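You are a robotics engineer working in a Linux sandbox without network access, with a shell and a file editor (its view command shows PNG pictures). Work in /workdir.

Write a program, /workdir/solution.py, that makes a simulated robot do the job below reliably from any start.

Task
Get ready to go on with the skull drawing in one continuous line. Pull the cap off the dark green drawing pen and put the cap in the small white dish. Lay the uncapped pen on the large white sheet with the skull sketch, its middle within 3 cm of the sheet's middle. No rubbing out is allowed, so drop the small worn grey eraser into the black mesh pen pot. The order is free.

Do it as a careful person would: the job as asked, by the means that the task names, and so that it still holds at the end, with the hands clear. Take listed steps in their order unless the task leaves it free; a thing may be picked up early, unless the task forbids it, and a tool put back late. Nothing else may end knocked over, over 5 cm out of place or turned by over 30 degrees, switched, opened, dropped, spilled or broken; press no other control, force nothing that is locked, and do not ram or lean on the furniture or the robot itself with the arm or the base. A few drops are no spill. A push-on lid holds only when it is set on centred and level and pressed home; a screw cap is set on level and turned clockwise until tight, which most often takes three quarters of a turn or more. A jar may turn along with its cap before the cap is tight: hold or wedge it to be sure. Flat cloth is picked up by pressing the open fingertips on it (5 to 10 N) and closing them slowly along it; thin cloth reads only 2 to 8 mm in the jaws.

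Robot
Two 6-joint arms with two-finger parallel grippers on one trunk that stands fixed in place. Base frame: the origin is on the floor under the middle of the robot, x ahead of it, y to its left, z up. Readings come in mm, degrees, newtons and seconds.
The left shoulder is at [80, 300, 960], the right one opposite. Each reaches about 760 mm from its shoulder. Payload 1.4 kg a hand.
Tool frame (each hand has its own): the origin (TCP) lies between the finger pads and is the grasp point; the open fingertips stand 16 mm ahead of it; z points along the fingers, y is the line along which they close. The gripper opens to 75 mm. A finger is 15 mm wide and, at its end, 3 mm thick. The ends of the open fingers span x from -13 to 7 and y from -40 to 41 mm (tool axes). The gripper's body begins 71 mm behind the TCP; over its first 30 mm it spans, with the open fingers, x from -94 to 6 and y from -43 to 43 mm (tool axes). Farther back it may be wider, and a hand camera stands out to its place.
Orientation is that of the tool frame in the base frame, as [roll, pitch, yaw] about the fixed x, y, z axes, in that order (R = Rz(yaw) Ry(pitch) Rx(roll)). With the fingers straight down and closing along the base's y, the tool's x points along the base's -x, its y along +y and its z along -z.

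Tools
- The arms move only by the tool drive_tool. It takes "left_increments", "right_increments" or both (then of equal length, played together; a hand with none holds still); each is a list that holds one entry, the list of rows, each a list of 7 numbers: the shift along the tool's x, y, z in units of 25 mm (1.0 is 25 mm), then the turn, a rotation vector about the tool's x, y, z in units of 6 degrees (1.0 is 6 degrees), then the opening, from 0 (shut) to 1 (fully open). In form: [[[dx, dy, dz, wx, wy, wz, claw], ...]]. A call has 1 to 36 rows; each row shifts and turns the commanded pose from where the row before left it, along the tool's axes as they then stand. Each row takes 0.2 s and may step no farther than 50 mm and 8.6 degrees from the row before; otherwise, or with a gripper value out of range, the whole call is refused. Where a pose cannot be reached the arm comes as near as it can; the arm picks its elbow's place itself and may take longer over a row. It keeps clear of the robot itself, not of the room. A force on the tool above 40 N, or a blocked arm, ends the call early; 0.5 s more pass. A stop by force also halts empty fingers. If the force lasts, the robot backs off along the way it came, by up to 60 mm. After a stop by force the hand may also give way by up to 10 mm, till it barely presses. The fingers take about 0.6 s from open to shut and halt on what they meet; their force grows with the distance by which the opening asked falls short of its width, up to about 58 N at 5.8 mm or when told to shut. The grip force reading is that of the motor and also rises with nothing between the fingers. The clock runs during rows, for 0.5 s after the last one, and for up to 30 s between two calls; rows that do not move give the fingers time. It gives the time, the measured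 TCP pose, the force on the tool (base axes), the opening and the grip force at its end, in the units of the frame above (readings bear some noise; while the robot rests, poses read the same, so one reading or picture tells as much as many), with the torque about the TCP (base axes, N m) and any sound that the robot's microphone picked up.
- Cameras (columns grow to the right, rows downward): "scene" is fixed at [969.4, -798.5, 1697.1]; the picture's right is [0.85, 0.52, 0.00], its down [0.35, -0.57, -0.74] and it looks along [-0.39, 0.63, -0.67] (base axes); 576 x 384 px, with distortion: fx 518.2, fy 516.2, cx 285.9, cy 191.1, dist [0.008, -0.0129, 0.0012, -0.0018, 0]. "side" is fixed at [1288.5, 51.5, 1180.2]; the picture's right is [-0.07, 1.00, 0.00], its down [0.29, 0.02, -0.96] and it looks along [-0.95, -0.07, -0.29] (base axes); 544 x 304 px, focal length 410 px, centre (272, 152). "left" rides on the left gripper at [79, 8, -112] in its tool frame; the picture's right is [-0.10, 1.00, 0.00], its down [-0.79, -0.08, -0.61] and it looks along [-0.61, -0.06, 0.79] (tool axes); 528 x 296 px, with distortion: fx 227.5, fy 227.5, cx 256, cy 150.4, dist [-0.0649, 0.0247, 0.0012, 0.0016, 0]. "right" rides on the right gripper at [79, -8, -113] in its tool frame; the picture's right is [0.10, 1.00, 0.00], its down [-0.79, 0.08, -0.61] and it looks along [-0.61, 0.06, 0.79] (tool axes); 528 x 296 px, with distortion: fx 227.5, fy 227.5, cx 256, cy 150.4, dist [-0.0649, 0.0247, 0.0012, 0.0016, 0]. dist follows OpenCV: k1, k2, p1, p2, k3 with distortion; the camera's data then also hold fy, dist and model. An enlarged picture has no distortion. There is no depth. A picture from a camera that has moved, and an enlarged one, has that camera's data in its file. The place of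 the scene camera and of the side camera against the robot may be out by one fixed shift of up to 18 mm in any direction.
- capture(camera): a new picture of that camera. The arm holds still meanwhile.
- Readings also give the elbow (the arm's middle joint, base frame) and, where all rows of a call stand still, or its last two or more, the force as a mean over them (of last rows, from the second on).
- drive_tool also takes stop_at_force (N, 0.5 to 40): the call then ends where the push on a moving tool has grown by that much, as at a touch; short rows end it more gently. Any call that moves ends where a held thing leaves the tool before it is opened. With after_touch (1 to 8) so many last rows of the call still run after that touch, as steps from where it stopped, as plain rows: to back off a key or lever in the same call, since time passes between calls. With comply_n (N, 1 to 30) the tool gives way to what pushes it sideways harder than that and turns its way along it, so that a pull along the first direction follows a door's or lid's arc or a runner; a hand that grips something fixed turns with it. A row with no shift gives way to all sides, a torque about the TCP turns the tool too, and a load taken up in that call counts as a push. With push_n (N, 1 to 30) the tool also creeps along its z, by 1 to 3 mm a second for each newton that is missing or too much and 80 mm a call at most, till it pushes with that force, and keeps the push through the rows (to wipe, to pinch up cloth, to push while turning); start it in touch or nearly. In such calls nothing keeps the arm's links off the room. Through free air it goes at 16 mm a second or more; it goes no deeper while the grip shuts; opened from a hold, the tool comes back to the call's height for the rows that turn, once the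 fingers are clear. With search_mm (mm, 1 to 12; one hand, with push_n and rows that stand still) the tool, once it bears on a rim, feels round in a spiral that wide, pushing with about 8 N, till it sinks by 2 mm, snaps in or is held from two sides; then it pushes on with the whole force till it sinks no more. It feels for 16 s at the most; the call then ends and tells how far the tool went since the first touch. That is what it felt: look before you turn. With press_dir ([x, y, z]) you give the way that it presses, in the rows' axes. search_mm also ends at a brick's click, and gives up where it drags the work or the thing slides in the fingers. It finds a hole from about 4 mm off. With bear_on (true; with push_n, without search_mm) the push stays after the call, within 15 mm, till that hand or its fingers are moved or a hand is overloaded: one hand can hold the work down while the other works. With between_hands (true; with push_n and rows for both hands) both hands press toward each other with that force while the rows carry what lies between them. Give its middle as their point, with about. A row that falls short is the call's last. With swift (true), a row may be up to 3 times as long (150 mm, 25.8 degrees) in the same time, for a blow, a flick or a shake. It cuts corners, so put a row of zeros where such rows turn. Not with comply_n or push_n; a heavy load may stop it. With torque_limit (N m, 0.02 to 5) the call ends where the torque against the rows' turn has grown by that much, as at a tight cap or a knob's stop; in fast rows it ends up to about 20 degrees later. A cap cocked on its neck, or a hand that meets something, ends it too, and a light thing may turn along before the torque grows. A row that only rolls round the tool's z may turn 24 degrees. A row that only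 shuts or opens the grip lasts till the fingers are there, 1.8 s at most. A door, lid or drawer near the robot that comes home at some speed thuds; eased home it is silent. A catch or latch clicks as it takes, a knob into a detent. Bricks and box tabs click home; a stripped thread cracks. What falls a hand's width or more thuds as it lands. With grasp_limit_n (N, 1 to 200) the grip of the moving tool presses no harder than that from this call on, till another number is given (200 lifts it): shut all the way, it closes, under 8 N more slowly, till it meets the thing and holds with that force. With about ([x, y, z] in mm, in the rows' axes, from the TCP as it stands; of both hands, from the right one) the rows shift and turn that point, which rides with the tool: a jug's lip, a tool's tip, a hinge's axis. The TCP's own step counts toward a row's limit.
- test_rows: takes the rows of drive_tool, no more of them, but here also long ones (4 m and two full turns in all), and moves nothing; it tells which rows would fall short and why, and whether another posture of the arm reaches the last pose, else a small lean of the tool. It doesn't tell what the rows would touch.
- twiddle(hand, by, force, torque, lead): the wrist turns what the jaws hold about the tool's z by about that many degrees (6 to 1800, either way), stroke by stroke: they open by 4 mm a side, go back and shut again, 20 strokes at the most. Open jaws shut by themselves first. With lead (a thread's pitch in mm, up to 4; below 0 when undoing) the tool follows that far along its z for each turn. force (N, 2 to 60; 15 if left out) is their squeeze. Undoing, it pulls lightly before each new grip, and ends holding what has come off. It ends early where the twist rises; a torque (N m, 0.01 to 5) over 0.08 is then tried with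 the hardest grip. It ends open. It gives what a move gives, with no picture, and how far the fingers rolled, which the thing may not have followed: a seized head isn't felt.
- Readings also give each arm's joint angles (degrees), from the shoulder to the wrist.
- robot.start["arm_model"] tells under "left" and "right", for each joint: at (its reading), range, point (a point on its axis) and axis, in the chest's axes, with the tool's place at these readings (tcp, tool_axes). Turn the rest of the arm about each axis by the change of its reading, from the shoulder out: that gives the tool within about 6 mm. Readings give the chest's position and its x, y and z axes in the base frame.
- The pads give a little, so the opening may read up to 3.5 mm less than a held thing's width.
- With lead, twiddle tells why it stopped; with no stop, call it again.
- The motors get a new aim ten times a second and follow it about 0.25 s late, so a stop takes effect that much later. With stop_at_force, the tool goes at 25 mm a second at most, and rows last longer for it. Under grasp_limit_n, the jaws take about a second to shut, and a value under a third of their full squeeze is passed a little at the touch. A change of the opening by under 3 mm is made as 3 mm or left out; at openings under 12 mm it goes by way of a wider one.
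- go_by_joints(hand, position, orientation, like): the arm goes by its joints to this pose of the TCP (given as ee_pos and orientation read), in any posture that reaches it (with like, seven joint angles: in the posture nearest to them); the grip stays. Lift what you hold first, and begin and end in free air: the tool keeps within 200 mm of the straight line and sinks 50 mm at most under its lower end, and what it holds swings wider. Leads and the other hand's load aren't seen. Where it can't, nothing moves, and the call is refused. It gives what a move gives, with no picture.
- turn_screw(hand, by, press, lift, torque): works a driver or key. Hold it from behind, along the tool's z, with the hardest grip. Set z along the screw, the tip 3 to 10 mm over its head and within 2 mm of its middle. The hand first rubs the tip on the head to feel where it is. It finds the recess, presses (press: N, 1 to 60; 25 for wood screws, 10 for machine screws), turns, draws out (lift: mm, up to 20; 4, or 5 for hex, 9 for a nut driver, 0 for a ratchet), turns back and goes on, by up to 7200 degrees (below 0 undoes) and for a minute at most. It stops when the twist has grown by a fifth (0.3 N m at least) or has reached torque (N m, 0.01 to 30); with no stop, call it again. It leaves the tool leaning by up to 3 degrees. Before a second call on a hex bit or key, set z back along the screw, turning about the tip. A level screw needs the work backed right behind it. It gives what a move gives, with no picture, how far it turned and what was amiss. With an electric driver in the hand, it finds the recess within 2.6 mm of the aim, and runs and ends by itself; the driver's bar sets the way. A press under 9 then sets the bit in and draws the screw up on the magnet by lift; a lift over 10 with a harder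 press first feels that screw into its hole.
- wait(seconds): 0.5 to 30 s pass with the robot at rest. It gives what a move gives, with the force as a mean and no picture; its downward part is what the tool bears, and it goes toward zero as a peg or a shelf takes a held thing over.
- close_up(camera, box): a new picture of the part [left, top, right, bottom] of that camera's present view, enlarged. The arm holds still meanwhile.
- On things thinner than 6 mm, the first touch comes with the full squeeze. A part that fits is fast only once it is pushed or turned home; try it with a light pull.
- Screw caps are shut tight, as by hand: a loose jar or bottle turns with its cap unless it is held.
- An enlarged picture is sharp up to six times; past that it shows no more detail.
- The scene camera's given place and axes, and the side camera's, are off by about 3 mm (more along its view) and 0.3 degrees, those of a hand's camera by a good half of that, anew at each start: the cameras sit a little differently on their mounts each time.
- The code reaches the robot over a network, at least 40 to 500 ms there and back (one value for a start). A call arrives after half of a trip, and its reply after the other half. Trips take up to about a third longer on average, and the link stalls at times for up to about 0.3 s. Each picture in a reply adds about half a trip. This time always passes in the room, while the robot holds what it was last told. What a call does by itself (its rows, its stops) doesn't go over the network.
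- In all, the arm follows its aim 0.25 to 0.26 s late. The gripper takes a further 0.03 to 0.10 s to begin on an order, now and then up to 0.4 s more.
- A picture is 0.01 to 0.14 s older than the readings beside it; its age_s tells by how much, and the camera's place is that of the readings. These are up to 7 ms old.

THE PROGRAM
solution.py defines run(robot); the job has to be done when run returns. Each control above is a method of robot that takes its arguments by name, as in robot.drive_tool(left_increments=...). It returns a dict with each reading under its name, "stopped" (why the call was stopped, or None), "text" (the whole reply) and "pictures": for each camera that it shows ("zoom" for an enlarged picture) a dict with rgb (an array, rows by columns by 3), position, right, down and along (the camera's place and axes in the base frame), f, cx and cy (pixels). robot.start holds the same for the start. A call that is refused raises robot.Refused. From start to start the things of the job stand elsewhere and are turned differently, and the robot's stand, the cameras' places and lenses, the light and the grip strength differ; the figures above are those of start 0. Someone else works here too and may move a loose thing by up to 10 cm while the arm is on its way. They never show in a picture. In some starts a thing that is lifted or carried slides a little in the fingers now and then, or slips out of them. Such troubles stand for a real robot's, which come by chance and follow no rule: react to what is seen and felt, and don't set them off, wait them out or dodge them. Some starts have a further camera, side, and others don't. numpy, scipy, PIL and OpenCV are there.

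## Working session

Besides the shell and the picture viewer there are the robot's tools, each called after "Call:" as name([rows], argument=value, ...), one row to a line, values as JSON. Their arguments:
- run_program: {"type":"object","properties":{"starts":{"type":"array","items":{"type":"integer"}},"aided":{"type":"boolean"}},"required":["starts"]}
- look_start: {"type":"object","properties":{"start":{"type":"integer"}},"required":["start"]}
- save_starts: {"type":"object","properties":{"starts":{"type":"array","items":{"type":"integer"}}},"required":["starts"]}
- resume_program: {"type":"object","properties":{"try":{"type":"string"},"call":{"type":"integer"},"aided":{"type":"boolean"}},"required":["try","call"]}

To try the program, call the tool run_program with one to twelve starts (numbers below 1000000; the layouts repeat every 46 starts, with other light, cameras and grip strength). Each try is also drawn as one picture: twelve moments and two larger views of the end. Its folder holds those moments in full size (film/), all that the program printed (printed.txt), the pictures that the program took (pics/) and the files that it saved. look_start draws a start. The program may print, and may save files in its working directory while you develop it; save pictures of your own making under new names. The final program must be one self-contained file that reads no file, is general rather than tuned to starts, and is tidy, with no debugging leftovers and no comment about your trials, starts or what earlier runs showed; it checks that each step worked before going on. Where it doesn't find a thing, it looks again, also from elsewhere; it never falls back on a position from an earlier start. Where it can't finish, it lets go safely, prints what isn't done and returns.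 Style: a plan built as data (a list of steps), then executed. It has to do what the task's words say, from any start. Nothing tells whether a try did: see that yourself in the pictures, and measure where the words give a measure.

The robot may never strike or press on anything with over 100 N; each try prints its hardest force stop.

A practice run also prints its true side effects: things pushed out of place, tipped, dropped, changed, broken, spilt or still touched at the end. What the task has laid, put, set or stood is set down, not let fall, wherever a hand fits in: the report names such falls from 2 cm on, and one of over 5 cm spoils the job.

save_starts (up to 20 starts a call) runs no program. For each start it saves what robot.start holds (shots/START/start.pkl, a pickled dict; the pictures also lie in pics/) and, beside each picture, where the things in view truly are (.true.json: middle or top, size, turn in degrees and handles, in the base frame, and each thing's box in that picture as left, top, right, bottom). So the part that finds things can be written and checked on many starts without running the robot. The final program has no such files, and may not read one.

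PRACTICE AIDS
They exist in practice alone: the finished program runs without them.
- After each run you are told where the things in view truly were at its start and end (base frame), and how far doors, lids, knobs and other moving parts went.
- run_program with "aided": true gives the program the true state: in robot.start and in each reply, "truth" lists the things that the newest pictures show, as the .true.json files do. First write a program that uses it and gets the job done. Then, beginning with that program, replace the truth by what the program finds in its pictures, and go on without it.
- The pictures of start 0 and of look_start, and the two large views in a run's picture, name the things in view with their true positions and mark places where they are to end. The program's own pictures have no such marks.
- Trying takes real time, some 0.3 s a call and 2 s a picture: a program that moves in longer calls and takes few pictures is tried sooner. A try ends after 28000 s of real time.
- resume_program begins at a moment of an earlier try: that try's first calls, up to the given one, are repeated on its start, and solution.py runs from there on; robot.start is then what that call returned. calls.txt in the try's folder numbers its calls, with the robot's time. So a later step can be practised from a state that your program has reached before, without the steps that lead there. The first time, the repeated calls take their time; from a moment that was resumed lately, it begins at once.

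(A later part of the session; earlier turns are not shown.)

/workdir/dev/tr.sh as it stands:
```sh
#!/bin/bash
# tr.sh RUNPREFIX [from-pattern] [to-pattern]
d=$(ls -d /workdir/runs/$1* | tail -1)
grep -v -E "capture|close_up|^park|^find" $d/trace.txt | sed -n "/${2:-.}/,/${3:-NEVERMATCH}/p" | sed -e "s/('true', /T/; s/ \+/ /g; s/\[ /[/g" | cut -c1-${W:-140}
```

Call:
run_program(starts=[154,246,292,338,195,143,139,142], aided=true)

```text
start 154: the program ran to its end; ended at 184 s after 137 calls; force stops 0; side effects: none; picture: runs/027_start154/film.png
truly, at the start (base frame, mm): drawing pen middle [411.0, 12.0, 756.0], turned 133.0 degrees; mixing dish middle [247.0, 253.0, 765.0], turned -150.0 degrees; drawing sheet middle [639.0, 209.0, 750.0], its own corners [[390.0, 250.0, 750.0], [679.0, -42.0, 758.0], [890.0, 169.0, 754.0], [593.0, 465.0, 754.0]], 100% lying open; worn eraser middle [553.0, -134.0, 754.0], turned -45.0 degrees; pen pot middle [527.0, -53.0, 799.0], turned 54.0 degrees; blank sheet middle [441.0, 527.0, 750.0], its own corners [[262.0, 500.0, 750.0], [407.0, 349.0, 753.0], [620.0, 555.0, 757.0], [475.0, 706.0, 750.0]], 100% lying open; brown wrapping paper middle [297.0, 514.0, 752.0], its own corners [[133.0, 507.0, 750.0], [330.0, 389.0, 752.0], [475.0, 516.0, 753.0], [217.0, 689.0, 756.0]], 100% lying open; buff packing paper middle [318.0, 542.0, 752.0], its own corners [[117.0, 575.0, 756.0], [341.0, 357.0, 760.0], [509.0, 515.0, 761.0], [286.0, 745.0, 756.0]], 100% lying open; pen cap middle [367.0, -27.0, 756.0], turned 133.0 degrees; white pastel pencil middle [640.0, 547.0, 754.0], turned -52.0 degrees; model skull middle [782.0, 496.0, 826.0], turned -5.0 degrees
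truly, at the end (base frame, mm): drawing pen middle [641.0, 203.0, 756.0], turned 60.0 degrees; mixing dish middle [247.0, 253.0, 765.0], turned -150.0 degrees; drawing sheet middle [640.0, 209.0, 750.0], its own corners [[391.0, 249.0, 750.0], [680.0, -42.0, 758.0], [891.0, 169.0, 754.0], [594.0, 465.0, 754.0]], 100% lying open; worn eraser middle [526.0, -54.0, 758.0], turned -44.0 degrees; pen pot middle [527.0, -53.0, 799.0], turned 54.0 degrees; brown wrapping paper middle [297.0, 514.0, 752.0], its own corners [[133.0, 507.0, 750.0], [330.0, 389.0, 752.0], [475.0, 516.0, 753.0], [217.0, 689.0, 756.0]], 100% lying open; buff packing paper middle [318.0, 542.0, 752.0], its own corners [[117.0, 575.0, 756.0], [341.0, 357.0, 760.0], [509.0, 515.0, 761.0], [286.0, 745.0, 756.0]], 100% lying open; blank sheet middle [441.0, 527.0, 750.0], its own corners [[262.0, 500.0, 750.0], [407.0, 349.0, 753.0], [620.0, 555.0, 757.0], [475.0, 706.0, 750.0]], 100% lying open; pen cap middle [250.0, 252.0, 763.0], turned 0.0 degrees; white pastel pencil middle [640.0, 547.0, 754.0], turned -52.0 degrees; turntable plate middle [594.0, 764.0, 788.0], turned to -0.0 degrees (shut 0.0, open 360.0)
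truly, parts that move: turntable plate turns from 0 (shut) to 360 (open) degrees: -0 at the start, -0 to -0 on the way, -0 at the end
!! call 61 pull the cap off the pen it slipped out of the fingers
The job is done.
calls 137 pics 57 cpu 18

start 246: the program ran to its end; ended at 128 s after 119 calls; force stops 0; side effects: none; picture: runs/027_start246/film.png
truly, at the start (base frame, mm): drawing pen middle [411.0, 12.0, 756.0], turned 133.0 degrees; mixing dish middle [247.0, 253.0, 765.0], turned -150.0 degrees; drawing sheet middle [639.0, 209.0, 750.0], its own corners [[390.0, 250.0, 750.0], [679.0, -42.0, 758.0], [890.0, 169.0, 754.0], [593.0, 465.0, 754.0]], 100% lying open; worn eraser middle [553.0, -134.0, 754.0], turned -45.0 degrees; pen pot middle [527.0, -53.0, 799.0], turned 54.0 degrees; blank sheet middle [441.0, 527.0, 750.0], its own corners [[262.0, 500.0, 750.0], [407.0, 349.0, 753.0], [620.0, 555.0, 757.0], [475.0, 706.0, 750.0]], 100% lying open; brown wrapping paper middle [297.0, 514.0, 752.0], its own corners [[133.0, 507.0, 750.0], [330.0, 389.0, 752.0], [475.0, 516.0, 753.0], [217.0, 689.0, 756.0]], 100% lying open; buff packing paper middle [318.0, 542.0, 752.0], its own corners [[117.0, 575.0, 756.0], [341.0, 357.0, 760.0], [509.0, 515.0, 761.0], [286.0, 745.0, 756.0]], 100% lying open; pen cap middle [367.0, -27.0, 756.0], turned 133.0 degrees; white pastel pencil middle [640.0, 547.0, 754.0], turned -52.0 degrees; model skull middle [782.0, 496.0, 826.0], turned -5.0 degrees
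truly, at the end (base frame, mm): drawing pen middle [638.0, 202.0, 756.0], turned -130.0 degrees; mixing dish middle [248.0, 253.0, 765.0], turned -150.0 degrees; drawing sheet middle [636.0, 210.0, 750.0], its own corners [[387.0, 249.0, 750.0], [678.0, -41.0, 758.0], [887.0, 171.0, 754.0], [588.0, 466.0, 754.0]], 100% lying open; worn eraser middle [527.0, -52.0, 758.0], turned -49.0 degrees; pen pot middle [527.0, -53.0, 799.0], turned 54.0 degrees; brown wrapping paper middle [297.0, 514.0, 752.0], its own corners [[133.0, 507.0, 750.0], [330.0, 389.0, 752.0], [475.0, 516.0, 753.0], [217.0, 689.0, 756.0]], 100% lying open; buff packing paper middle [318.0, 542.0, 752.0], its own corners [[117.0, 575.0, 756.0], [341.0, 357.0, 760.0], [509.0, 515.0, 761.0], [286.0, 745.0, 756.0]], 100% lying open; blank sheet middle [441.0, 527.0, 750.0], its own corners [[262.0, 500.0, 750.0], [407.0, 349.0, 753.0], [620.0, 555.0, 757.0], [475.0, 706.0, 750.0]], 100% lying open; pen cap middle [249.0, 259.0, 763.0], turned 179.0 degrees; white pastel pencil middle [640.0, 547.0, 754.0], turned -52.0 degrees; turntable plate middle [594.0, 764.0, 788.0], turned to -0.0 degrees (shut 0.0, open 360.0)
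truly, parts that move: turntable plate turns from 0 (shut) to 360 (open) degrees: -0 at the start, -0 to -0 on the way, -0 at the end
The job is done.
calls 119 pics 50 cpu 15

start 292: the program ran to its end; ended at 130 s after 116 calls; force stops 0; side effects: none; picture: runs/027_start292/film.png
truly, at the start (base frame, mm): drawing pen middle [411.0, 12.0, 756.0], turned 133.0 degrees; mixing dish middle [247.0, 253.0, 765.0], turned -150.0 degrees; drawing sheet middle [639.0, 209.0, 750.0], its own corners [[390.0, 250.0, 750.0], [679.0, -42.0, 758.0], [890.0, 169.0, 754.0], [593.0, 465.0, 754.0]], 100% lying open; worn eraser middle [553.0, -134.0, 754.0], turned -45.0 degrees; pen pot middle [527.0, -53.0, 799.0], turned 54.0 degrees; blank sheet middle [441.0, 527.0, 750.0], its own corners [[262.0, 500.0, 750.0], [407.0, 349.0, 753.0], [620.0, 555.0, 757.0], [475.0, 706.0, 750.0]], 100% lying open; brown wrapping paper middle [297.0, 514.0, 752.0], its own corners [[133.0, 507.0, 750.0], [330.0, 389.0, 752.0], [475.0, 516.0, 753.0], [217.0, 689.0, 756.0]], 100% lying open; buff packing paper middle [318.0, 542.0, 752.0], its own corners [[117.0, 575.0, 756.0], [341.0, 357.0, 760.0], [509.0, 515.0, 761.0], [286.0, 745.0, 756.0]], 100% lying open; pen cap middle [367.0, -27.0, 756.0], turned 133.0 degrees; white pastel pencil middle [640.0, 547.0, 754.0], turned -52.0 degrees; model skull middle [782.0, 496.0, 826.0], turned -5.0 degrees
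truly, at the end (base frame, mm): drawing pen middle [632.0, 204.0, 756.0], turned -130.0 degrees; mixing dish middle [247.0, 253.0, 765.0], turned -150.0 degrees; drawing sheet middle [639.0, 212.0, 750.0], its own corners [[391.0, 252.0, 750.0], [680.0, -40.0, 758.0], [891.0, 171.0, 754.0], [593.0, 468.0, 754.0]], 100% lying open; worn eraser middle [527.0, -55.0, 758.0], turned -48.0 degrees; pen pot middle [527.0, -53.0, 799.0], turned 54.0 degrees; brown wrapping paper middle [297.0, 514.0, 752.0], its own corners [[133.0, 507.0, 750.0], [330.0, 389.0, 752.0], [475.0, 516.0, 753.0], [217.0, 689.0, 756.0]], 100% lying open; buff packing paper middle [318.0, 542.0, 752.0], its own corners [[117.0, 575.0, 756.0], [341.0, 357.0, 760.0], [509.0, 515.0, 761.0], [286.0, 745.0, 756.0]], 100% lying open; blank sheet middle [441.0, 527.0, 750.0], its own corners [[262.0, 500.0, 750.0], [407.0, 349.0, 753.0], [620.0, 555.0, 757.0], [475.0, 706.0, 750.0]], 100% lying open; pen cap middle [250.0, 258.0, 763.0], turned 179.0 degrees; white pastel pencil middle [640.0, 547.0, 754.0], turned -52.0 degrees; turntable plate middle [594.0, 764.0, 788.0], turned to -0.0 degrees (shut 0.0, open 360.0)
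truly, parts that move: turntable plate turns from 0 (shut) to 360 (open) degrees: -0 at the start, -0 to -0 on the way, -0 at the end
The job is done.
calls 116 pics 52 cpu 15

start 338: the program ran to its end; ended at 158 s after 121 calls; force stops 0; side effects: none; picture: runs/027_start338/film.png
truly, at the start (base frame, mm): drawing pen middle [411.0, 12.0, 756.0], turned 133.0 degrees; mixing dish middle [247.0, 253.0, 765.0], turned -150.0 degrees; drawing sheet middle [639.0, 209.0, 750.0], its own corners [[390.0, 250.0, 750.0], [679.0, -42.0, 758.0], [890.0, 169.0, 754.0], [593.0, 465.0, 754.0]], 100% lying open; worn eraser middle [553.0, -134.0, 754.0], turned -45.0 degrees; pen pot middle [527.0, -53.0, 799.0], turned 54.0 degrees; blank sheet middle [441.0, 527.0, 750.0], its own corners [[262.0, 500.0, 750.0], [407.0, 349.0, 753.0], [620.0, 555.0, 757.0], [475.0, 706.0, 750.0]], 100% lying open; brown wrapping paper middle [297.0, 514.0, 752.0], its own corners [[133.0, 507.0, 750.0], [330.0, 389.0, 752.0], [475.0, 516.0, 753.0], [217.0, 689.0, 756.0]], 100% lying open; buff packing paper middle [318.0, 542.0, 752.0], its own corners [[117.0, 575.0, 756.0], [341.0, 357.0, 760.0], [509.0, 515.0, 761.0], [286.0, 745.0, 756.0]], 100% lying open; pen cap middle [367.0, -27.0, 756.0], turned 133.0 degrees; white pastel pencil middle [640.0, 547.0, 754.0], turned -52.0 degrees; model skull middle [782.0, 496.0, 826.0], turned -5.0 degrees
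truly, at the end (base frame, mm): drawing pen middle [634.0, 211.0, 756.0], turned -130.0 degrees; mixing dish middle [248.0, 255.0, 765.0], turned -150.0 degrees; drawing sheet middle [641.0, 212.0, 750.0], its own corners [[393.0, 254.0, 750.0], [680.0, -40.0, 758.0], [892.0, 170.0, 754.0], [597.0, 468.0, 754.0]], 100% lying open; worn eraser middle [522.0, -56.0, 758.0], turned -49.0 degrees; pen pot middle [527.0, -53.0, 799.0], turned 54.0 degrees; brown wrapping paper middle [297.0, 514.0, 752.0], its own corners [[133.0, 507.0, 750.0], [330.0, 389.0, 752.0], [475.0, 516.0, 753.0], [217.0, 689.0, 756.0]], 100% lying open; buff packing paper middle [318.0, 542.0, 752.0], its own corners [[117.0, 575.0, 756.0], [341.0, 357.0, 760.0], [509.0, 515.0, 761.0], [286.0, 745.0, 756.0]], 100% lying open; blank sheet middle [441.0, 527.0, 750.0], its own corners [[262.0, 500.0, 750.0], [407.0, 349.0, 753.0], [620.0, 555.0, 757.0], [475.0, 706.0, 750.0]], 100% lying open; pen cap middle [250.0, 259.0, 765.0], turned 88.0 degrees; white pastel pencil middle [640.0, 547.0, 754.0], turned -52.0 degrees
truly, parts that move: turntable plate turns from 0 (shut) to 360 (open) degrees: -0 at the start, -0 to -0 on the way, -0 at the end
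The job is done.
calls 121 pics 50 cpu 15

start 195: the program ran to its end; ended at 132 s after 119 calls; force stops 0; side effects: none; picture: runs/027_start195/film.png
truly, at the start (base frame, mm): drawing pen middle [447.0, 48.0, 756.0], turned 133.0 degrees; mixing dish middle [278.0, 162.0, 765.0], turned 134.0 degrees; drawing sheet middle [674.0, 245.0, 750.0], its own corners [[425.0, 285.0, 750.0], [714.0, -7.0, 758.0], [925.0, 204.0, 754.0], [628.0, 501.0, 754.0]], 100% lying open; worn eraser middle [585.0, -35.0, 754.0], turned -9.0 degrees; pen pot middle [609.0, -152.0, 799.0], turned -96.0 degrees; brown wrapping paper middle [333.0, 550.0, 752.0], its own corners [[169.0, 543.0, 750.0], [365.0, 424.0, 752.0], [510.0, 551.0, 753.0], [252.0, 724.0, 756.0]], 100% lying open; blank sheet middle [477.0, 563.0, 750.0], its own corners [[297.0, 535.0, 750.0], [443.0, 384.0, 753.0], [656.0, 591.0, 757.0], [510.0, 741.0, 750.0]], 100% lying open; buff packing paper middle [354.0, 578.0, 752.0], its own corners [[152.0, 611.0, 756.0], [377.0, 392.0, 760.0], [545.0, 550.0, 761.0], [321.0, 780.0, 756.0]], 100% lying open; pen cap middle [402.0, 9.0, 756.0], turned 133.0 degrees; white pastel pencil middle [675.0, 582.0, 754.0], turned -52.0 degrees
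truly, at the end (base frame, mm): drawing pen middle [668.0, 245.0, 756.0], turned -99.0 degrees; mixing dish middle [278.0, 162.0, 765.0], turned 134.0 degrees; drawing sheet middle [674.0, 245.0, 750.0], its own corners [[426.0, 286.0, 750.0], [713.0, -7.0, 758.0], [925.0, 203.0, 754.0], [629.0, 501.0, 754.0]], 100% lying open; worn eraser middle [610.0, -160.0, 763.0], turned 45.0 degrees; pen pot middle [608.0, -153.0, 799.0], turned -96.0 degrees; brown wrapping paper middle [333.0, 550.0, 752.0], its own corners [[169.0, 543.0, 750.0], [365.0, 424.0, 752.0], [510.0, 551.0, 753.0], [252.0, 724.0, 756.0]], 100% lying open; buff packing paper middle [354.0, 578.0, 752.0], its own corners [[152.0, 611.0, 756.0], [377.0, 392.0, 760.0], [545.0, 550.0, 761.0], [321.0, 780.0, 756.0]], 100% lying open; blank sheet middle [477.0, 563.0, 750.0], its own corners [[297.0, 535.0, 750.0], [443.0, 384.0, 753.0], [656.0, 591.0, 757.0], [510.0, 741.0, 750.0]], 100% lying open; pen cap middle [280.0, 167.0, 763.0], turned -172.0 degrees; white pastel pencil middle [675.0, 582.0, 754.0], turned -52.0 degrees
The job is done.
calls 119 pics 50 cpu 14

start 143: the program ran to its end; ended at 133 s after 121 calls; force stops 0; side effects: none; picture: runs/027_start143/film.png
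truly, at the start (base frame, mm): drawing pen middle [411.0, 12.0, 756.0], turned 133.0 degrees; mixing dish middle [327.0, 144.0, 765.0], turned -149.0 degrees; drawing sheet middle [639.0, 209.0, 750.0], its own corners [[390.0, 250.0, 750.0], [679.0, -42.0, 758.0], [890.0, 169.0, 754.0], [593.0, 465.0, 754.0]], 100% lying open; worn eraser middle [474.0, -40.0, 754.0], turned 167.0 degrees; pen pot middle [657.0, -170.0, 799.0], turned -3.0 degrees; blank sheet middle [441.0, 527.0, 750.0], its own corners [[262.0, 500.0, 750.0], [407.0, 349.0, 753.0], [620.0, 555.0, 757.0], [475.0, 706.0, 750.0]], 100% lying open; brown wrapping paper middle [297.0, 514.0, 752.0], its own corners [[133.0, 507.0, 750.0], [330.0, 389.0, 752.0], [475.0, 516.0, 753.0], [217.0, 689.0, 756.0]], 100% lying open; buff packing paper middle [318.0, 542.0, 752.0], its own corners [[117.0, 575.0, 756.0], [341.0, 357.0, 760.0], [509.0, 515.0, 761.0], [286.0, 745.0, 756.0]], 100% lying open; pen cap middle [367.0, -27.0, 756.0], turned 133.0 degrees; white pastel pencil middle [640.0, 547.0, 754.0], turned -52.0 degrees; model skull middle [782.0, 496.0, 826.0], turned -5.0 degrees
truly, at the end (base frame, mm): drawing pen middle [639.0, 204.0, 756.0], turned -129.0 degrees; mixing dish middle [327.0, 145.0, 765.0], turned -150.0 degrees; drawing sheet middle [637.0, 210.0, 750.0], its own corners [[388.0, 249.0, 750.0], [679.0, -41.0, 758.0], [889.0, 171.0, 754.0], [590.0, 466.0, 754.0]], 100% lying open; worn eraser middle [673.0, -183.0, 763.0], turned -112.0 degrees; pen pot middle [657.0, -170.0, 799.0], turned -2.0 degrees; brown wrapping paper middle [297.0, 514.0, 752.0], its own corners [[133.0, 507.0, 750.0], [330.0, 389.0, 752.0], [475.0, 516.0, 753.0], [217.0, 689.0, 756.0]],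 100% lying open; buff packing paper middle [318.0, 542.0, 752.0], its own corners [[117.0, 575.0, 756.0], [341.0, 357.0, 760.0], [509.0, 515.0, 761.0], [286.0, 745.0, 756.0]], 100% lying open; blank sheet middle [441.0, 527.0, 750.0], its own corners [[262.0, 500.0, 750.0], [407.0, 349.0, 753.0], [620.0, 555.0, 757.0], [475.0, 706.0, 750.0]], 100% lying open; pen cap middle [328.0, 151.0, 763.0], turned 170.0 degrees; white pastel pencil middle [640.0, 547.0, 754.0], turned -52.0 degrees; turntable plate middle [594.0, 764.0, 788.0], turned to -0.0 degrees (shut 0.0, open 360.0)
truly, parts that move: turntable plate turns from 0 (shut) to 360 (open) degrees: -0 at the start, -0 to -0 on the way, -0 at the end
The job is done.
calls 121 pics 51 cpu 16

start 139: the program ran to its end; ended at 153 s after 117 calls; force stops 0; side effects: none; picture: runs/027_start139/film.png
truly, at the start (base frame, mm): drawing pen middle [411.0, 12.0, 756.0], turned 133.0 degrees; mixing dish middle [219.0, 141.0, 765.0], turned 150.0 degrees; drawing sheet middle [639.0, 209.0, 750.0], its own corners [[390.0, 250.0, 750.0], [679.0, -42.0, 758.0], [890.0, 169.0, 754.0], [593.0, 465.0, 754.0]], 100% lying open; worn eraser middle [508.0, -81.0, 754.0], turned 14.0 degrees; pen pot middle [600.0, -188.0, 799.0], turned -178.0 degrees; blank sheet middle [441.0, 527.0, 750.0], its own corners [[262.0, 500.0, 750.0], [407.0, 349.0, 753.0], [620.0, 555.0, 757.0], [475.0, 706.0, 750.0]], 100% lying open; brown wrapping paper middle [297.0, 514.0, 752.0], its own corners [[133.0, 507.0, 750.0], [330.0, 389.0, 752.0], [475.0, 516.0, 753.0], [217.0, 689.0, 756.0]], 100% lying open; buff packing paper middle [318.0, 542.0, 752.0], its own corners [[117.0, 575.0, 756.0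], [341.0, 357.0, 760.0], [509.0, 515.0, 761.0], [286.0, 745.0, 756.0]], 100% lying open; pen cap middle [367.0, -27.0, 756.0], turned 133.0 degrees; white pastel pencil middle [640.0, 547.0, 754.0], turned -52.0 degrees; model skull middle [782.0, 496.0, 826.0], turned -5.0 degrees
truly, at the end (base frame, mm): drawing pen middle [640.0, 209.0, 756.0], turned -130.0 degrees; mixing dish middle [219.0, 141.0, 765.0], turned 150.0 degrees; drawing sheet middle [640.0, 211.0, 750.0], its own corners [[392.0, 252.0, 750.0], [680.0, -40.0, 758.0], [892.0, 170.0, 754.0], [595.0, 467.0, 754.0]], 100% lying open; worn eraser middle [593.0, -177.0, 758.0], turned 35.0 degrees; pen pot middle [600.0, -188.0, 799.0], turned -178.0 degrees; brown wrapping paper middle [297.0, 514.0, 752.0], its own corners [[133.0, 507.0, 750.0], [330.0, 389.0, 752.0], [475.0, 516.0, 753.0], [217.0, 689.0, 756.0]], 100% lying open; buff packing paper middle [318.0, 542.0, 752.0], its own corners [[117.0, 575.0, 756.0], [341.0, 357.0, 760.0], [509.0, 515.0, 761.0], [286.0, 745.0, 756.0]], 100% lying open; blank sheet middle [441.0, 527.0, 750.0], its own corners [[262.0, 500.0, 750.0], [407.0, 349.0, 753.0], [620.0, 555.0, 757.0], [475.0, 706.0, 750.0]], 100% lying open; pen cap middle [222.0, 144.0, 763.0], turned -170.0 degrees
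truly, parts that move: turntable plate turns from 0 (shut) to 360 (open) degrees: -0 at the start, -0 to -0 on the way, -0 at the end
The job is done.
calls 117 pics 50 cpu 16

start 142: the program ran to its end; ended at 140 s after 130 calls; force stops 0; side effects: none; picture: runs/027_start142/film.png
truly, at the start (base frame, mm): drawing pen middle [411.0, 12.0, 756.0], turned 133.0 degrees; mixing dish middle [301.0, 132.0, 765.0], turned -87.0 degrees; drawing sheet middle [639.0, 209.0, 750.0], its own corners [[390.0, 250.0, 750.0], [679.0, -42.0, 758.0], [890.0, 169.0, 754.0], [593.0, 465.0, 754.0]], 100% lying open; worn eraser middle [473.0, -228.0, 754.0], turned -149.0 degrees; pen pot middle [512.0, -99.0, 799.0], turned 143.0 degrees; blank sheet middle [441.0, 527.0, 750.0], its own corners [[262.0, 500.0, 750.0], [407.0, 349.0, 753.0], [620.0, 555.0, 757.0], [475.0, 706.0, 750.0]], 100% lying open; brown wrapping paper middle [297.0, 514.0, 752.0], its own corners [[133.0, 507.0, 750.0], [330.0, 389.0, 752.0], [475.0, 516.0, 753.0], [217.0, 689.0, 756.0]], 100% lying open; buff packing paper middle [318.0, 542.0, 752.0], its own corners [[117.0, 575.0, 756.0], [341.0, 357.0, 760.0], [509.0, 515.0, 761.0], [286.0, 745.0, 756.0]], 100% lying open; pen cap middle [367.0, -27.0, 756.0], turned 133.0 degrees; white pastel pencil middle [640.0, 547.0, 754.0], turned -52.0 degrees; model skull middle [782.0, 496.0, 826.0], turned -5.0 degrees
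truly, at the end (base frame, mm): drawing pen middle [634.0, 207.0, 756.0], turned -131.0 degrees; mixing dish middle [302.0, 133.0, 765.0], turned -87.0 degrees; drawing sheet middle [634.0, 205.0, 750.0], its own corners [[385.0, 245.0, 750.0], [676.0, -46.0, 758.0], [886.0, 166.0, 754.0], [587.0, 461.0, 754.0]], 100% lying open; worn eraser middle [538.0, -106.0, 765.0], turned 84.0 degrees; pen pot middle [512.0, -99.0, 799.0], turned 143.0 degrees; brown wrapping paper middle [297.0, 514.0, 752.0], its own corners [[133.0, 507.0, 750.0], [330.0, 389.0, 752.0], [475.0, 516.0, 753.0], [217.0, 689.0, 756.0]], 100% lying open; buff packing paper middle [318.0, 542.0, 752.0], its own corners [[117.0, 575.0, 756.0], [341.0, 357.0, 760.0], [509.0, 515.0, 761.0], [286.0, 745.0, 756.0]], 100% lying open; blank sheet middle [441.0, 527.0, 750.0], its own corners [[262.0, 500.0, 750.0], [407.0, 349.0, 753.0], [620.0, 555.0, 757.0], [475.0, 706.0, 750.0]], 100% lying open; pen cap middle [303.0, 140.0, 763.0], turned 178.0 degrees
truly, parts that move: turntable plate turns from 0 (shut) to 360 (open) degrees: -0 at the start, -0 to -0 on the way, -0 at the end
The job is done.
calls 130 pics 57 cpu 19
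```

```bash
cd /workdir && W=130 dev/tr.sh 027_start154 "STEP pull" "check pull.*True" | grep -v "see \(dish\|pot\|sheet\)\|cal " | head -90; cat dev/fault.py; cat dev/build.sh
```

```text
== STEP pull the cap off the pen
 see capped pen pic 22 [426.5 9.2 -138.3] 0.75/1.00 T[411.0, 12.0, 756.0])
 see capped pen pic 23 [423.8 7.3 -138.3] 0.87/1.00 T[411.0, 12.0, 756.0])
take right capped pen
 46 56.5 r n1 [300.6 -480.8 946.8] lean 0.4 roll 0.3 lag [-0.6 0.8 3.2] F [1.5, -1.0, -0.1] w 38.2 0.0 
 47 60.1 r n14 [331.6 -78.7 884.2] lean 41.7 roll -0.1 lag [-2.7 1.4 2. ] F [0.9, -0.1, 0.1] w 38.2 0.0 
 see capped pen pic 24 [426.4 9.8 -138.3] 0.87/1.00 T[411.0, 12.0, 756.0])
 50 64.2 r n9 [366.5 -40. 810. ] lean 42.0 roll 0.2 lag [3.2 4. -1. ] F [-1.2, -2.9, 2.1] w 38.2 0.0 
 see capped pen pic 26 [425.4 9.1 -138.6] 0.82/1.00 T[411.0, 12.0, 756.0])
 52 66.8 r n3 [372.5 -37.7 781.1] lean 41.9 roll -0.2 lag [1.7 2.9 -1.3] F [-1.5, -0.8, 3.0] w 38.2 0.1 
 see capped pen pic 27 None T[411.0, 12.0, 756.0])
 see capped pen pic 28 None T[411.0, 12.0, 756.0])
 see capped pen pic 28 None T[411.0, 12.0, 756.0])
 55 69.2 r n1 [372.6 -36.2 781.2] lean 42.5 roll -0.2 lag [-1.9 -1.5 -2. ] F [3.3, 2.0, 0.3] w 38.2 0.1 
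 56 70.1 r n1 [366. -42. 775.6] lean 41.6 roll 0.2 lag [1.1 0.1 2.6] F [1.0, 1.7, 0.1] w 38.2 0.0 
 57 71.1 r n1 [366.1 -41. 775.7] lean 41.8 roll 0.1 lag [4.1 0.7 2.4] F [-1.7, -2.7, 1.7] w 38.2 0.2 
 58 72.1 r n1 [368.3 -40.7 767.8] lean 42.0 roll 0.1 lag [4.8 0.9 -1.3] F [-3.1, -1.2, 4.5] w 38.2 0.1 
 59 73.0 r n1 [368.5 -40.7 767.7] lean 42.0 roll 0.1 lag [4.5 0.8 -6.3] F [-6.7, -3.6, 8.3] w 38.0 0.1 
 60 75.3 r n1 [372.5 -40.2 767.5] lean 42.9 roll 0.0 lag [0.5 0.2 -5.9] F [-3.3, -3.1, 6.2] w 14.0 44.7 {'grasp_limit_n': 50} 
 61 77.6 r n4 [369.5 -42.8 801.8] lean 42.2 roll -0.0 lag [3. 2.7 7.1] F [1.2, 0.4, 0.8] w 0.0 7.8 stopped in row 4 (right hand): 
!! call 61 pull the cap off the pen it slipped out of the fingers
let_go
 62 79.2 r n4 [369.5 -42.9 801.8] lean 42.2 roll -0.0 lag [0. 0.1 0. ] F [1.6, -0.6, -0.3] w 12.0 0.0 
 63 80.4 r n2 [366.3 -45.6 809.6] lean 41.5 roll 0.0 lag [3.3 2.8 5.2] F [0.2, 0.8, -2.2] w 12.0 0.1 
 64 84.4 r n16 [299.8 -479.5 947.5] lean 0.4 roll 0.2 lag [0.2 -0.5 2.4] F [-2.0, 2.0, -2.0] w 12.0 0.0 
== check pull the cap off the pen False
== STEP pull the cap off the pen
 see capped pen pic 29 [444.1 -11.8 -131. ] 0.75/1.00 T[428.0, -10.0, 756.0])
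 see capped pen pic 30 [442.6 -14. -131.6] 0.84/1.00 T[428.0, -10.0, 756.0])
take right capped pen
 67 86.5 r n1 [299.8 -479.9 947.5] lean 0.4 roll 0.2 lag [0.2 -0.1 2.4] F [-0.1, 0.8, -1.2] w 37.8 0.0 
 68 90.2 r n14 [360.6 -109.3 882.8] lean 41.5 roll 0.3 lag [-2.3 0.3 3.4] F [2.5, 0.8, 1.3] w 37.8 0.0 
 see capped pen pic 31 [443.1 -12.4 -131.6] 0.84/1.00 T[428.0, -10.0, 756.0])
 71 94.3 r n9 [390.2 -68.1 811. ] lean 42.2 roll 0.0 lag [3.3 2.4 -0.1] F [-2.1, -2.4, 0.8] w 37.8 0.0 
 see capped pen pic 33 [442.6 -13.1 -131.9] 0.77/1.00 T[428.0, -10.0, 756.0])
 73 96.8 r n3 [395.2 -65.9 782. ] lean 42.1 roll -0.4 lag [2.3 1.3 -1. ] F [-3.3, -3.4, 1.4] w 37.8 0.1 
 see capped pen pic 34 [442.1 -13. -131.5] 0.65/1.00 T[428.0, -10.0, 756.0])
 75 98.8 r n1 [395.5 -65.9 782.4] lean 42.5 roll -0.3 lag [-1.3 -1.6 -3. ] F [0.7, -0.3, 1.3] w 37.8 0.0 
 76 99.8 r n1 [391.6 -68.3 779.5] lean 42.0 roll 0.0 lag [-1. -2.1 -2.3] F [-0.1, 0.0, 0.9] w 37.8 0.0 
 77 101.0 r n2 [390.6 -67.3 767.7] lean 42.2 roll 0.1 lag [0.2 -3.6 -5.7] F [-0.3, -0.1, 5.4] w 37.8 0.0 
 78 102.0 r n1 [391.4 -68.3 767.6] lean 42.5 roll 0.0 lag [-0.8 -2.6 -10.6] F [-3.5, -2.9, 8.2] w 37.8 0.1 
 79 103.6 r n1 [392.5 -67.5 767.5] lean 43.2 roll -0.0 lag [-2. -3.5 -10.4] F [-5.3, -2.5, 7.7] w 15.2 49.5 {'grasp_limit_n': 50} 
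 80 105.2 r n4 [390.4 -67.6 803.8] lean 42.8 roll 0.1 lag [2.2 0.2 5.2] F [0.8, -0.9, -3.0] w 14.8 47.8 
set_aside right left
 81 107.2 r n5 [401.5 -12.4 807.2] lean 42.2 roll -0.3 lag [-0.3 2.4 -0.9] F [-2.4, -2.2, 1.0] w 14.8 48.5 
 83 109.5 r n3 [399.8 -10.8 779.3] lean 41.4 roll 0.5 lag [1.2 3.4 -0.3] F [-0.6, -0.8, -0.8] w 14.8 47.8 
 84 110.7 r n2 [404.7 -7.7 768.9] lean 42.5 roll -0.6 lag [-2.3 1.1 -4.9] F [1.5, 0.1, 2.0] w 14.8 47.9 
 85 111.7 r n1 [406.5 -6. 767.7] lean 43.0 roll -0.9 lag [-4.2 -0.7 -8.7] F [-0.4, -0.7, 4.3] w 14.8 47.9 
take left capped pen
 86 112.8 l n1 [313.3 486.2 951.5] lean 2.3 roll -0.6 lag [0.8 -1.2 2.5] F [0.0, -0.4, 0.1] w 38.0 0.1 
 87 117.8 l n21 [432.4 113. 854.1] lean 36.6 roll -0.6 lag [0.9 -4.1 2.4] F [-5.4, 2.1, 0.1] w 38.0 0.1 
 see capped pen pic 36 [423.7 62.9 255.3] 0.84/0.76 T[410.0, 68.0, 756.0])
 90 121.1 l n5 [432.9 84.5 811.5] lean 37.1 roll 1.2 lag [-2.3 -2.2 -2.2] F [0.5, 1.0, 2.1] w 38.0 0.0 
 see capped pen pic 38 [423.7 64. 255.3] 0.84/0.82 T[410.0, 68.0, 756.0])
 92 123.5 l n3 [430.5 86.7 781.2] lean 37.0 roll 0.1 lag [-3. -1. -1.7] F [0.4, 0.2, 1.6] w 38.0 0.1 
 see capped pen pic 39 [423.5 63.8 255.3] 0.86/0.79 T[410.0, 68.0, 756.0])
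 94 125.3 l n1 [426.3 89.6 778.3] lean 36.9 roll -0.5 lag [-1.8 -1.7 0.6] F [-3.1, 1.0, 2.2] w 38.0 0.1 
 95 126.5 l n2 [428.3 89.4 767.2] lean 37.0 roll 0.0 lag [-2.6 -2.1 -1.9] F [0.7, 0.4, 3.9] w 38.0 0.1 
 96 127.5 l n1 [428.2 89.4 767.1] lean 37.1 roll 0.1 lag [-2.6 -2.1 -6.7] F [-0.5, 0.8, 4.2] w 38.0 0.1 
 97 129.4 l n1 [428.1 88.1 767.2] lean 37.6 roll -0.1 lag [-2.5 -0.8 -6.8] F [1.0, 0.4, 3.7] w 10.6 44.3 {'grasp_limit_n': 50} 
pull_apart right left
 98 131.2 l n5 [424.2 88. 798.6] lean 38.2 roll -1.0 lag [4. 0.1 8.4] F [0.2, -1.0, -2.0] w 10.6 45.0 
 98 131.2 r n5 [401.6 -7.2 799.4] lean 42.5 roll -0.1 lag [4.6 1.4 8.3] F [1.2, 0.2, -4.5] w 14.8 48.5 
 99 132.6 l n3 [426. 88.1 806.9] lean 38.7 roll -0.0 lag [4.7 10.6 3.6] F [1.6, -4.0, -0.8] w 10.6 44.3 
 99 132.6 r n3 [403.6 -10.1 808.2] lean 43.7 roll -1.6 lag [-0.1 -6.4 2.7] F [4.9, 5.9, -2.5] w 14.8 48.3 
 100 134.0 l n3 [427.8 90.2 812.2] lean 39.9 roll 0.5 lag [5.7 19.2 -0.7] F [3.3, -6.6, -0.8] w 10.6 45.2 
 100 134.0 r n3 [405.3 -10.7 815.7] lean 45.4 roll -2.3 lag [-5.2 -16.4 -4.5] F [5.0, 9.3, -3.3] w 14.8 47.9 
 101 135.3 l n3 [427.4 90.7 817.2] lean 40.2 roll -0.1 lag [8.9 29.3 -2.6] F [-4.0, -6.6, 0.7] w 10.6 44.5 
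 101 135.3 r n3 [405.4 -11.8 821.2] lean 45.4 roll -1.8 lag [-9.4 -25.7 -9.5] F [1.2, 8.6, -2.8] w 14.8 48.9 
 102 136.7 l n3 [429.1 91.2 824.4] lean 40.1 roll -0.0 lag [10.3 39.7 -6.2] F [-2.8, -11.0, -0.6] w 10.6 45.1 
 102 136.7 r n3 [406.4 -13.3 827.8] lean 45.5 roll -1.9 lag [-15.2 -34.7 -15.9] F [3.1, 11.5, -3.1] w 14.8 49.5 
 103 138.1 l n3 [441.4 139.5 818.5] lean 29.8 roll -0.4 lag [1.2 2.8 2.1] F [-1.1, 0.6, -0.4] w 10.6 44.7 
 103 138.1 r n3 [391.4 -52.3 813.5] lean 37.1 roll 2.0 lag [-5. -6.2 -2.5] F [3.7, 1.6, -0.3] w 14.8 48.3 
 104 140.5 l n8 [444.6 157.6 809.2] lean 37.0 roll -0.0 lag [1.3 -1.9 1. ] F [-7.8, -0.7, 1.3] w 10.6 44.9 
 104 140.5 r n8 [403.3 -27.1 815.1] lean 42.7 roll -1.5 lag [-2.3 1.8 -4.3] F [-3.2, -3.5, 2.0] w 14.8 48.1 
== check pull the cap off the pen True

# ============ practice: injected drops
FAULT = {}
_drive = Desk.drive
def drive(self, paths, keep_lag):
    if not FAULT:
        rng = np.random.default_rng(int(abs(self.robot.start['pictures']['scene']['position'][0]) * 10) + globals().get('SALT', 0))
        FAULT.update({n: rng.uniform(*r) for n, r in globals().get('DROPS', {'eraser': (.45, .95), 'pen': (.1, .9), 'cap': (.1, .95)}).items()})
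        FAULT['x'] = 0
    for hand, path in paths.items():
        if hand.load and hand.load.name in FAULT and len(paths) == 1 and not keep_lag and length((hand.linkage.pose(path[-1])[0] - hand.pose[0])[:2]) > 50:
            f = FAULT.pop(hand.load.name); k = max(1, int(f * len(path)))
            _drive(self, {hand: path[:k]}, keep_lag)
            say('!! injected drop of', hand.load.name, 'at', hand.pose[0], level=0)
            self.call('drive_tool', **{hand.name + '_increments': [[[0] * 6 + [.6]] * 3 + [[0] * 7] * 2]})
            return _drive(self, {hand: hand.joints[None]}, keep_lag)
    return _drive(self, paths, keep_lag)
Desk.drive = drive
#!/bin/bash
# build.sh [verbosity]  -> practice build;  build.sh final -> clean file
cd /workdir
cat src/*.py > solution.py
if [ "$1" != final ]; then echo "VERBOSE=${1:-0}" >> solution.py; cat dev/hooks.py >> solution.py; for f in "${@:2}"; do cat $f >> solution.py; done; fi
python3 -m py_compile solution.py && wc -l solution.py
```

View /workdir/runs/027_start154/film.png

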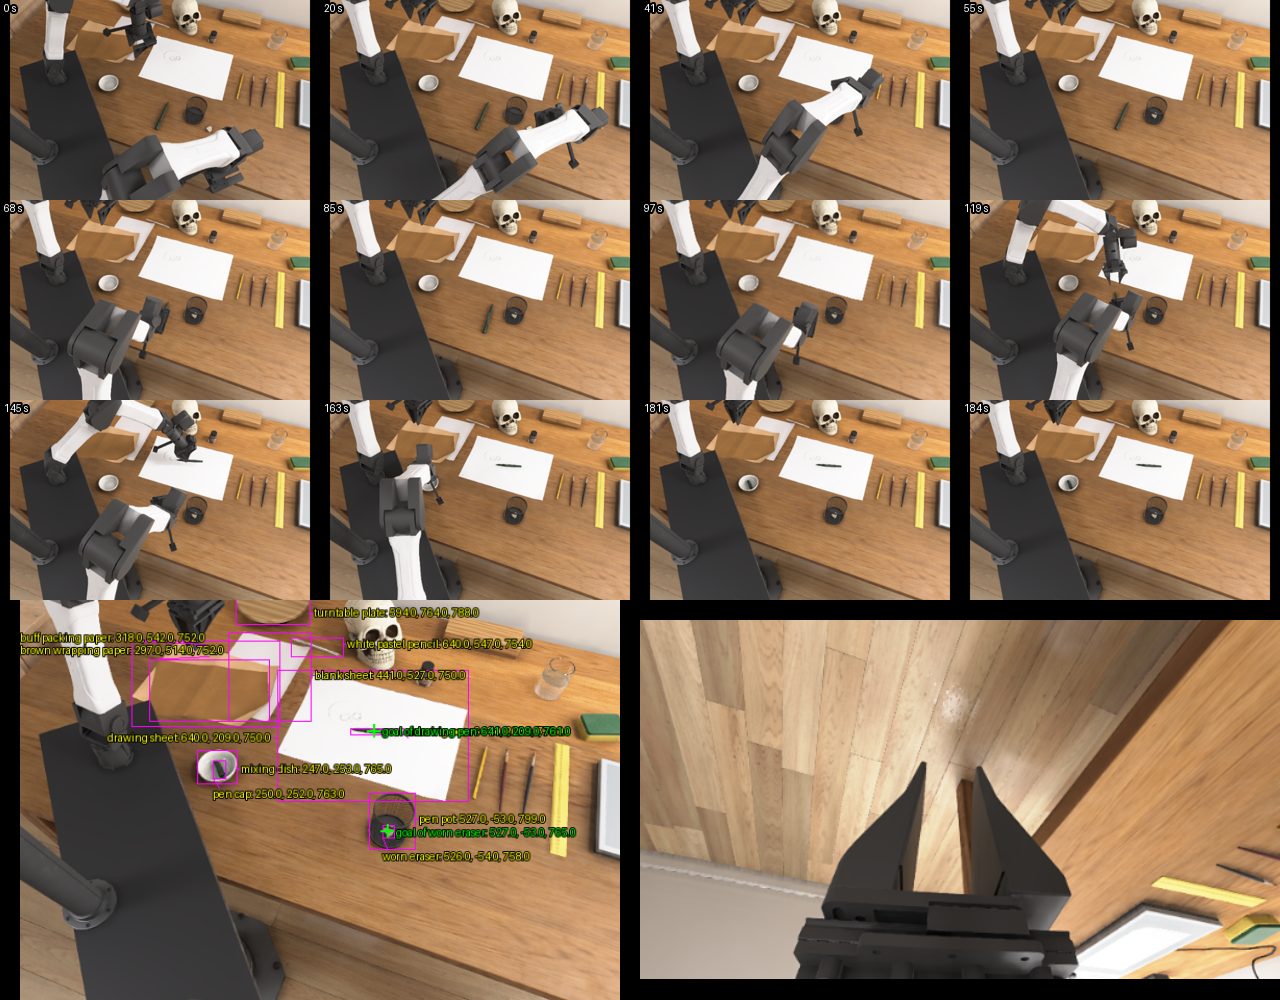

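```bash
cd /workdir && echo "DROPS={'pen': (.1, .9), 'cap': (.1, .95)}" > /tmp/drops.py && dev/build.sh 0 /tmp/drops.py dev/fault.py
```

```text
1625 solution.py
```

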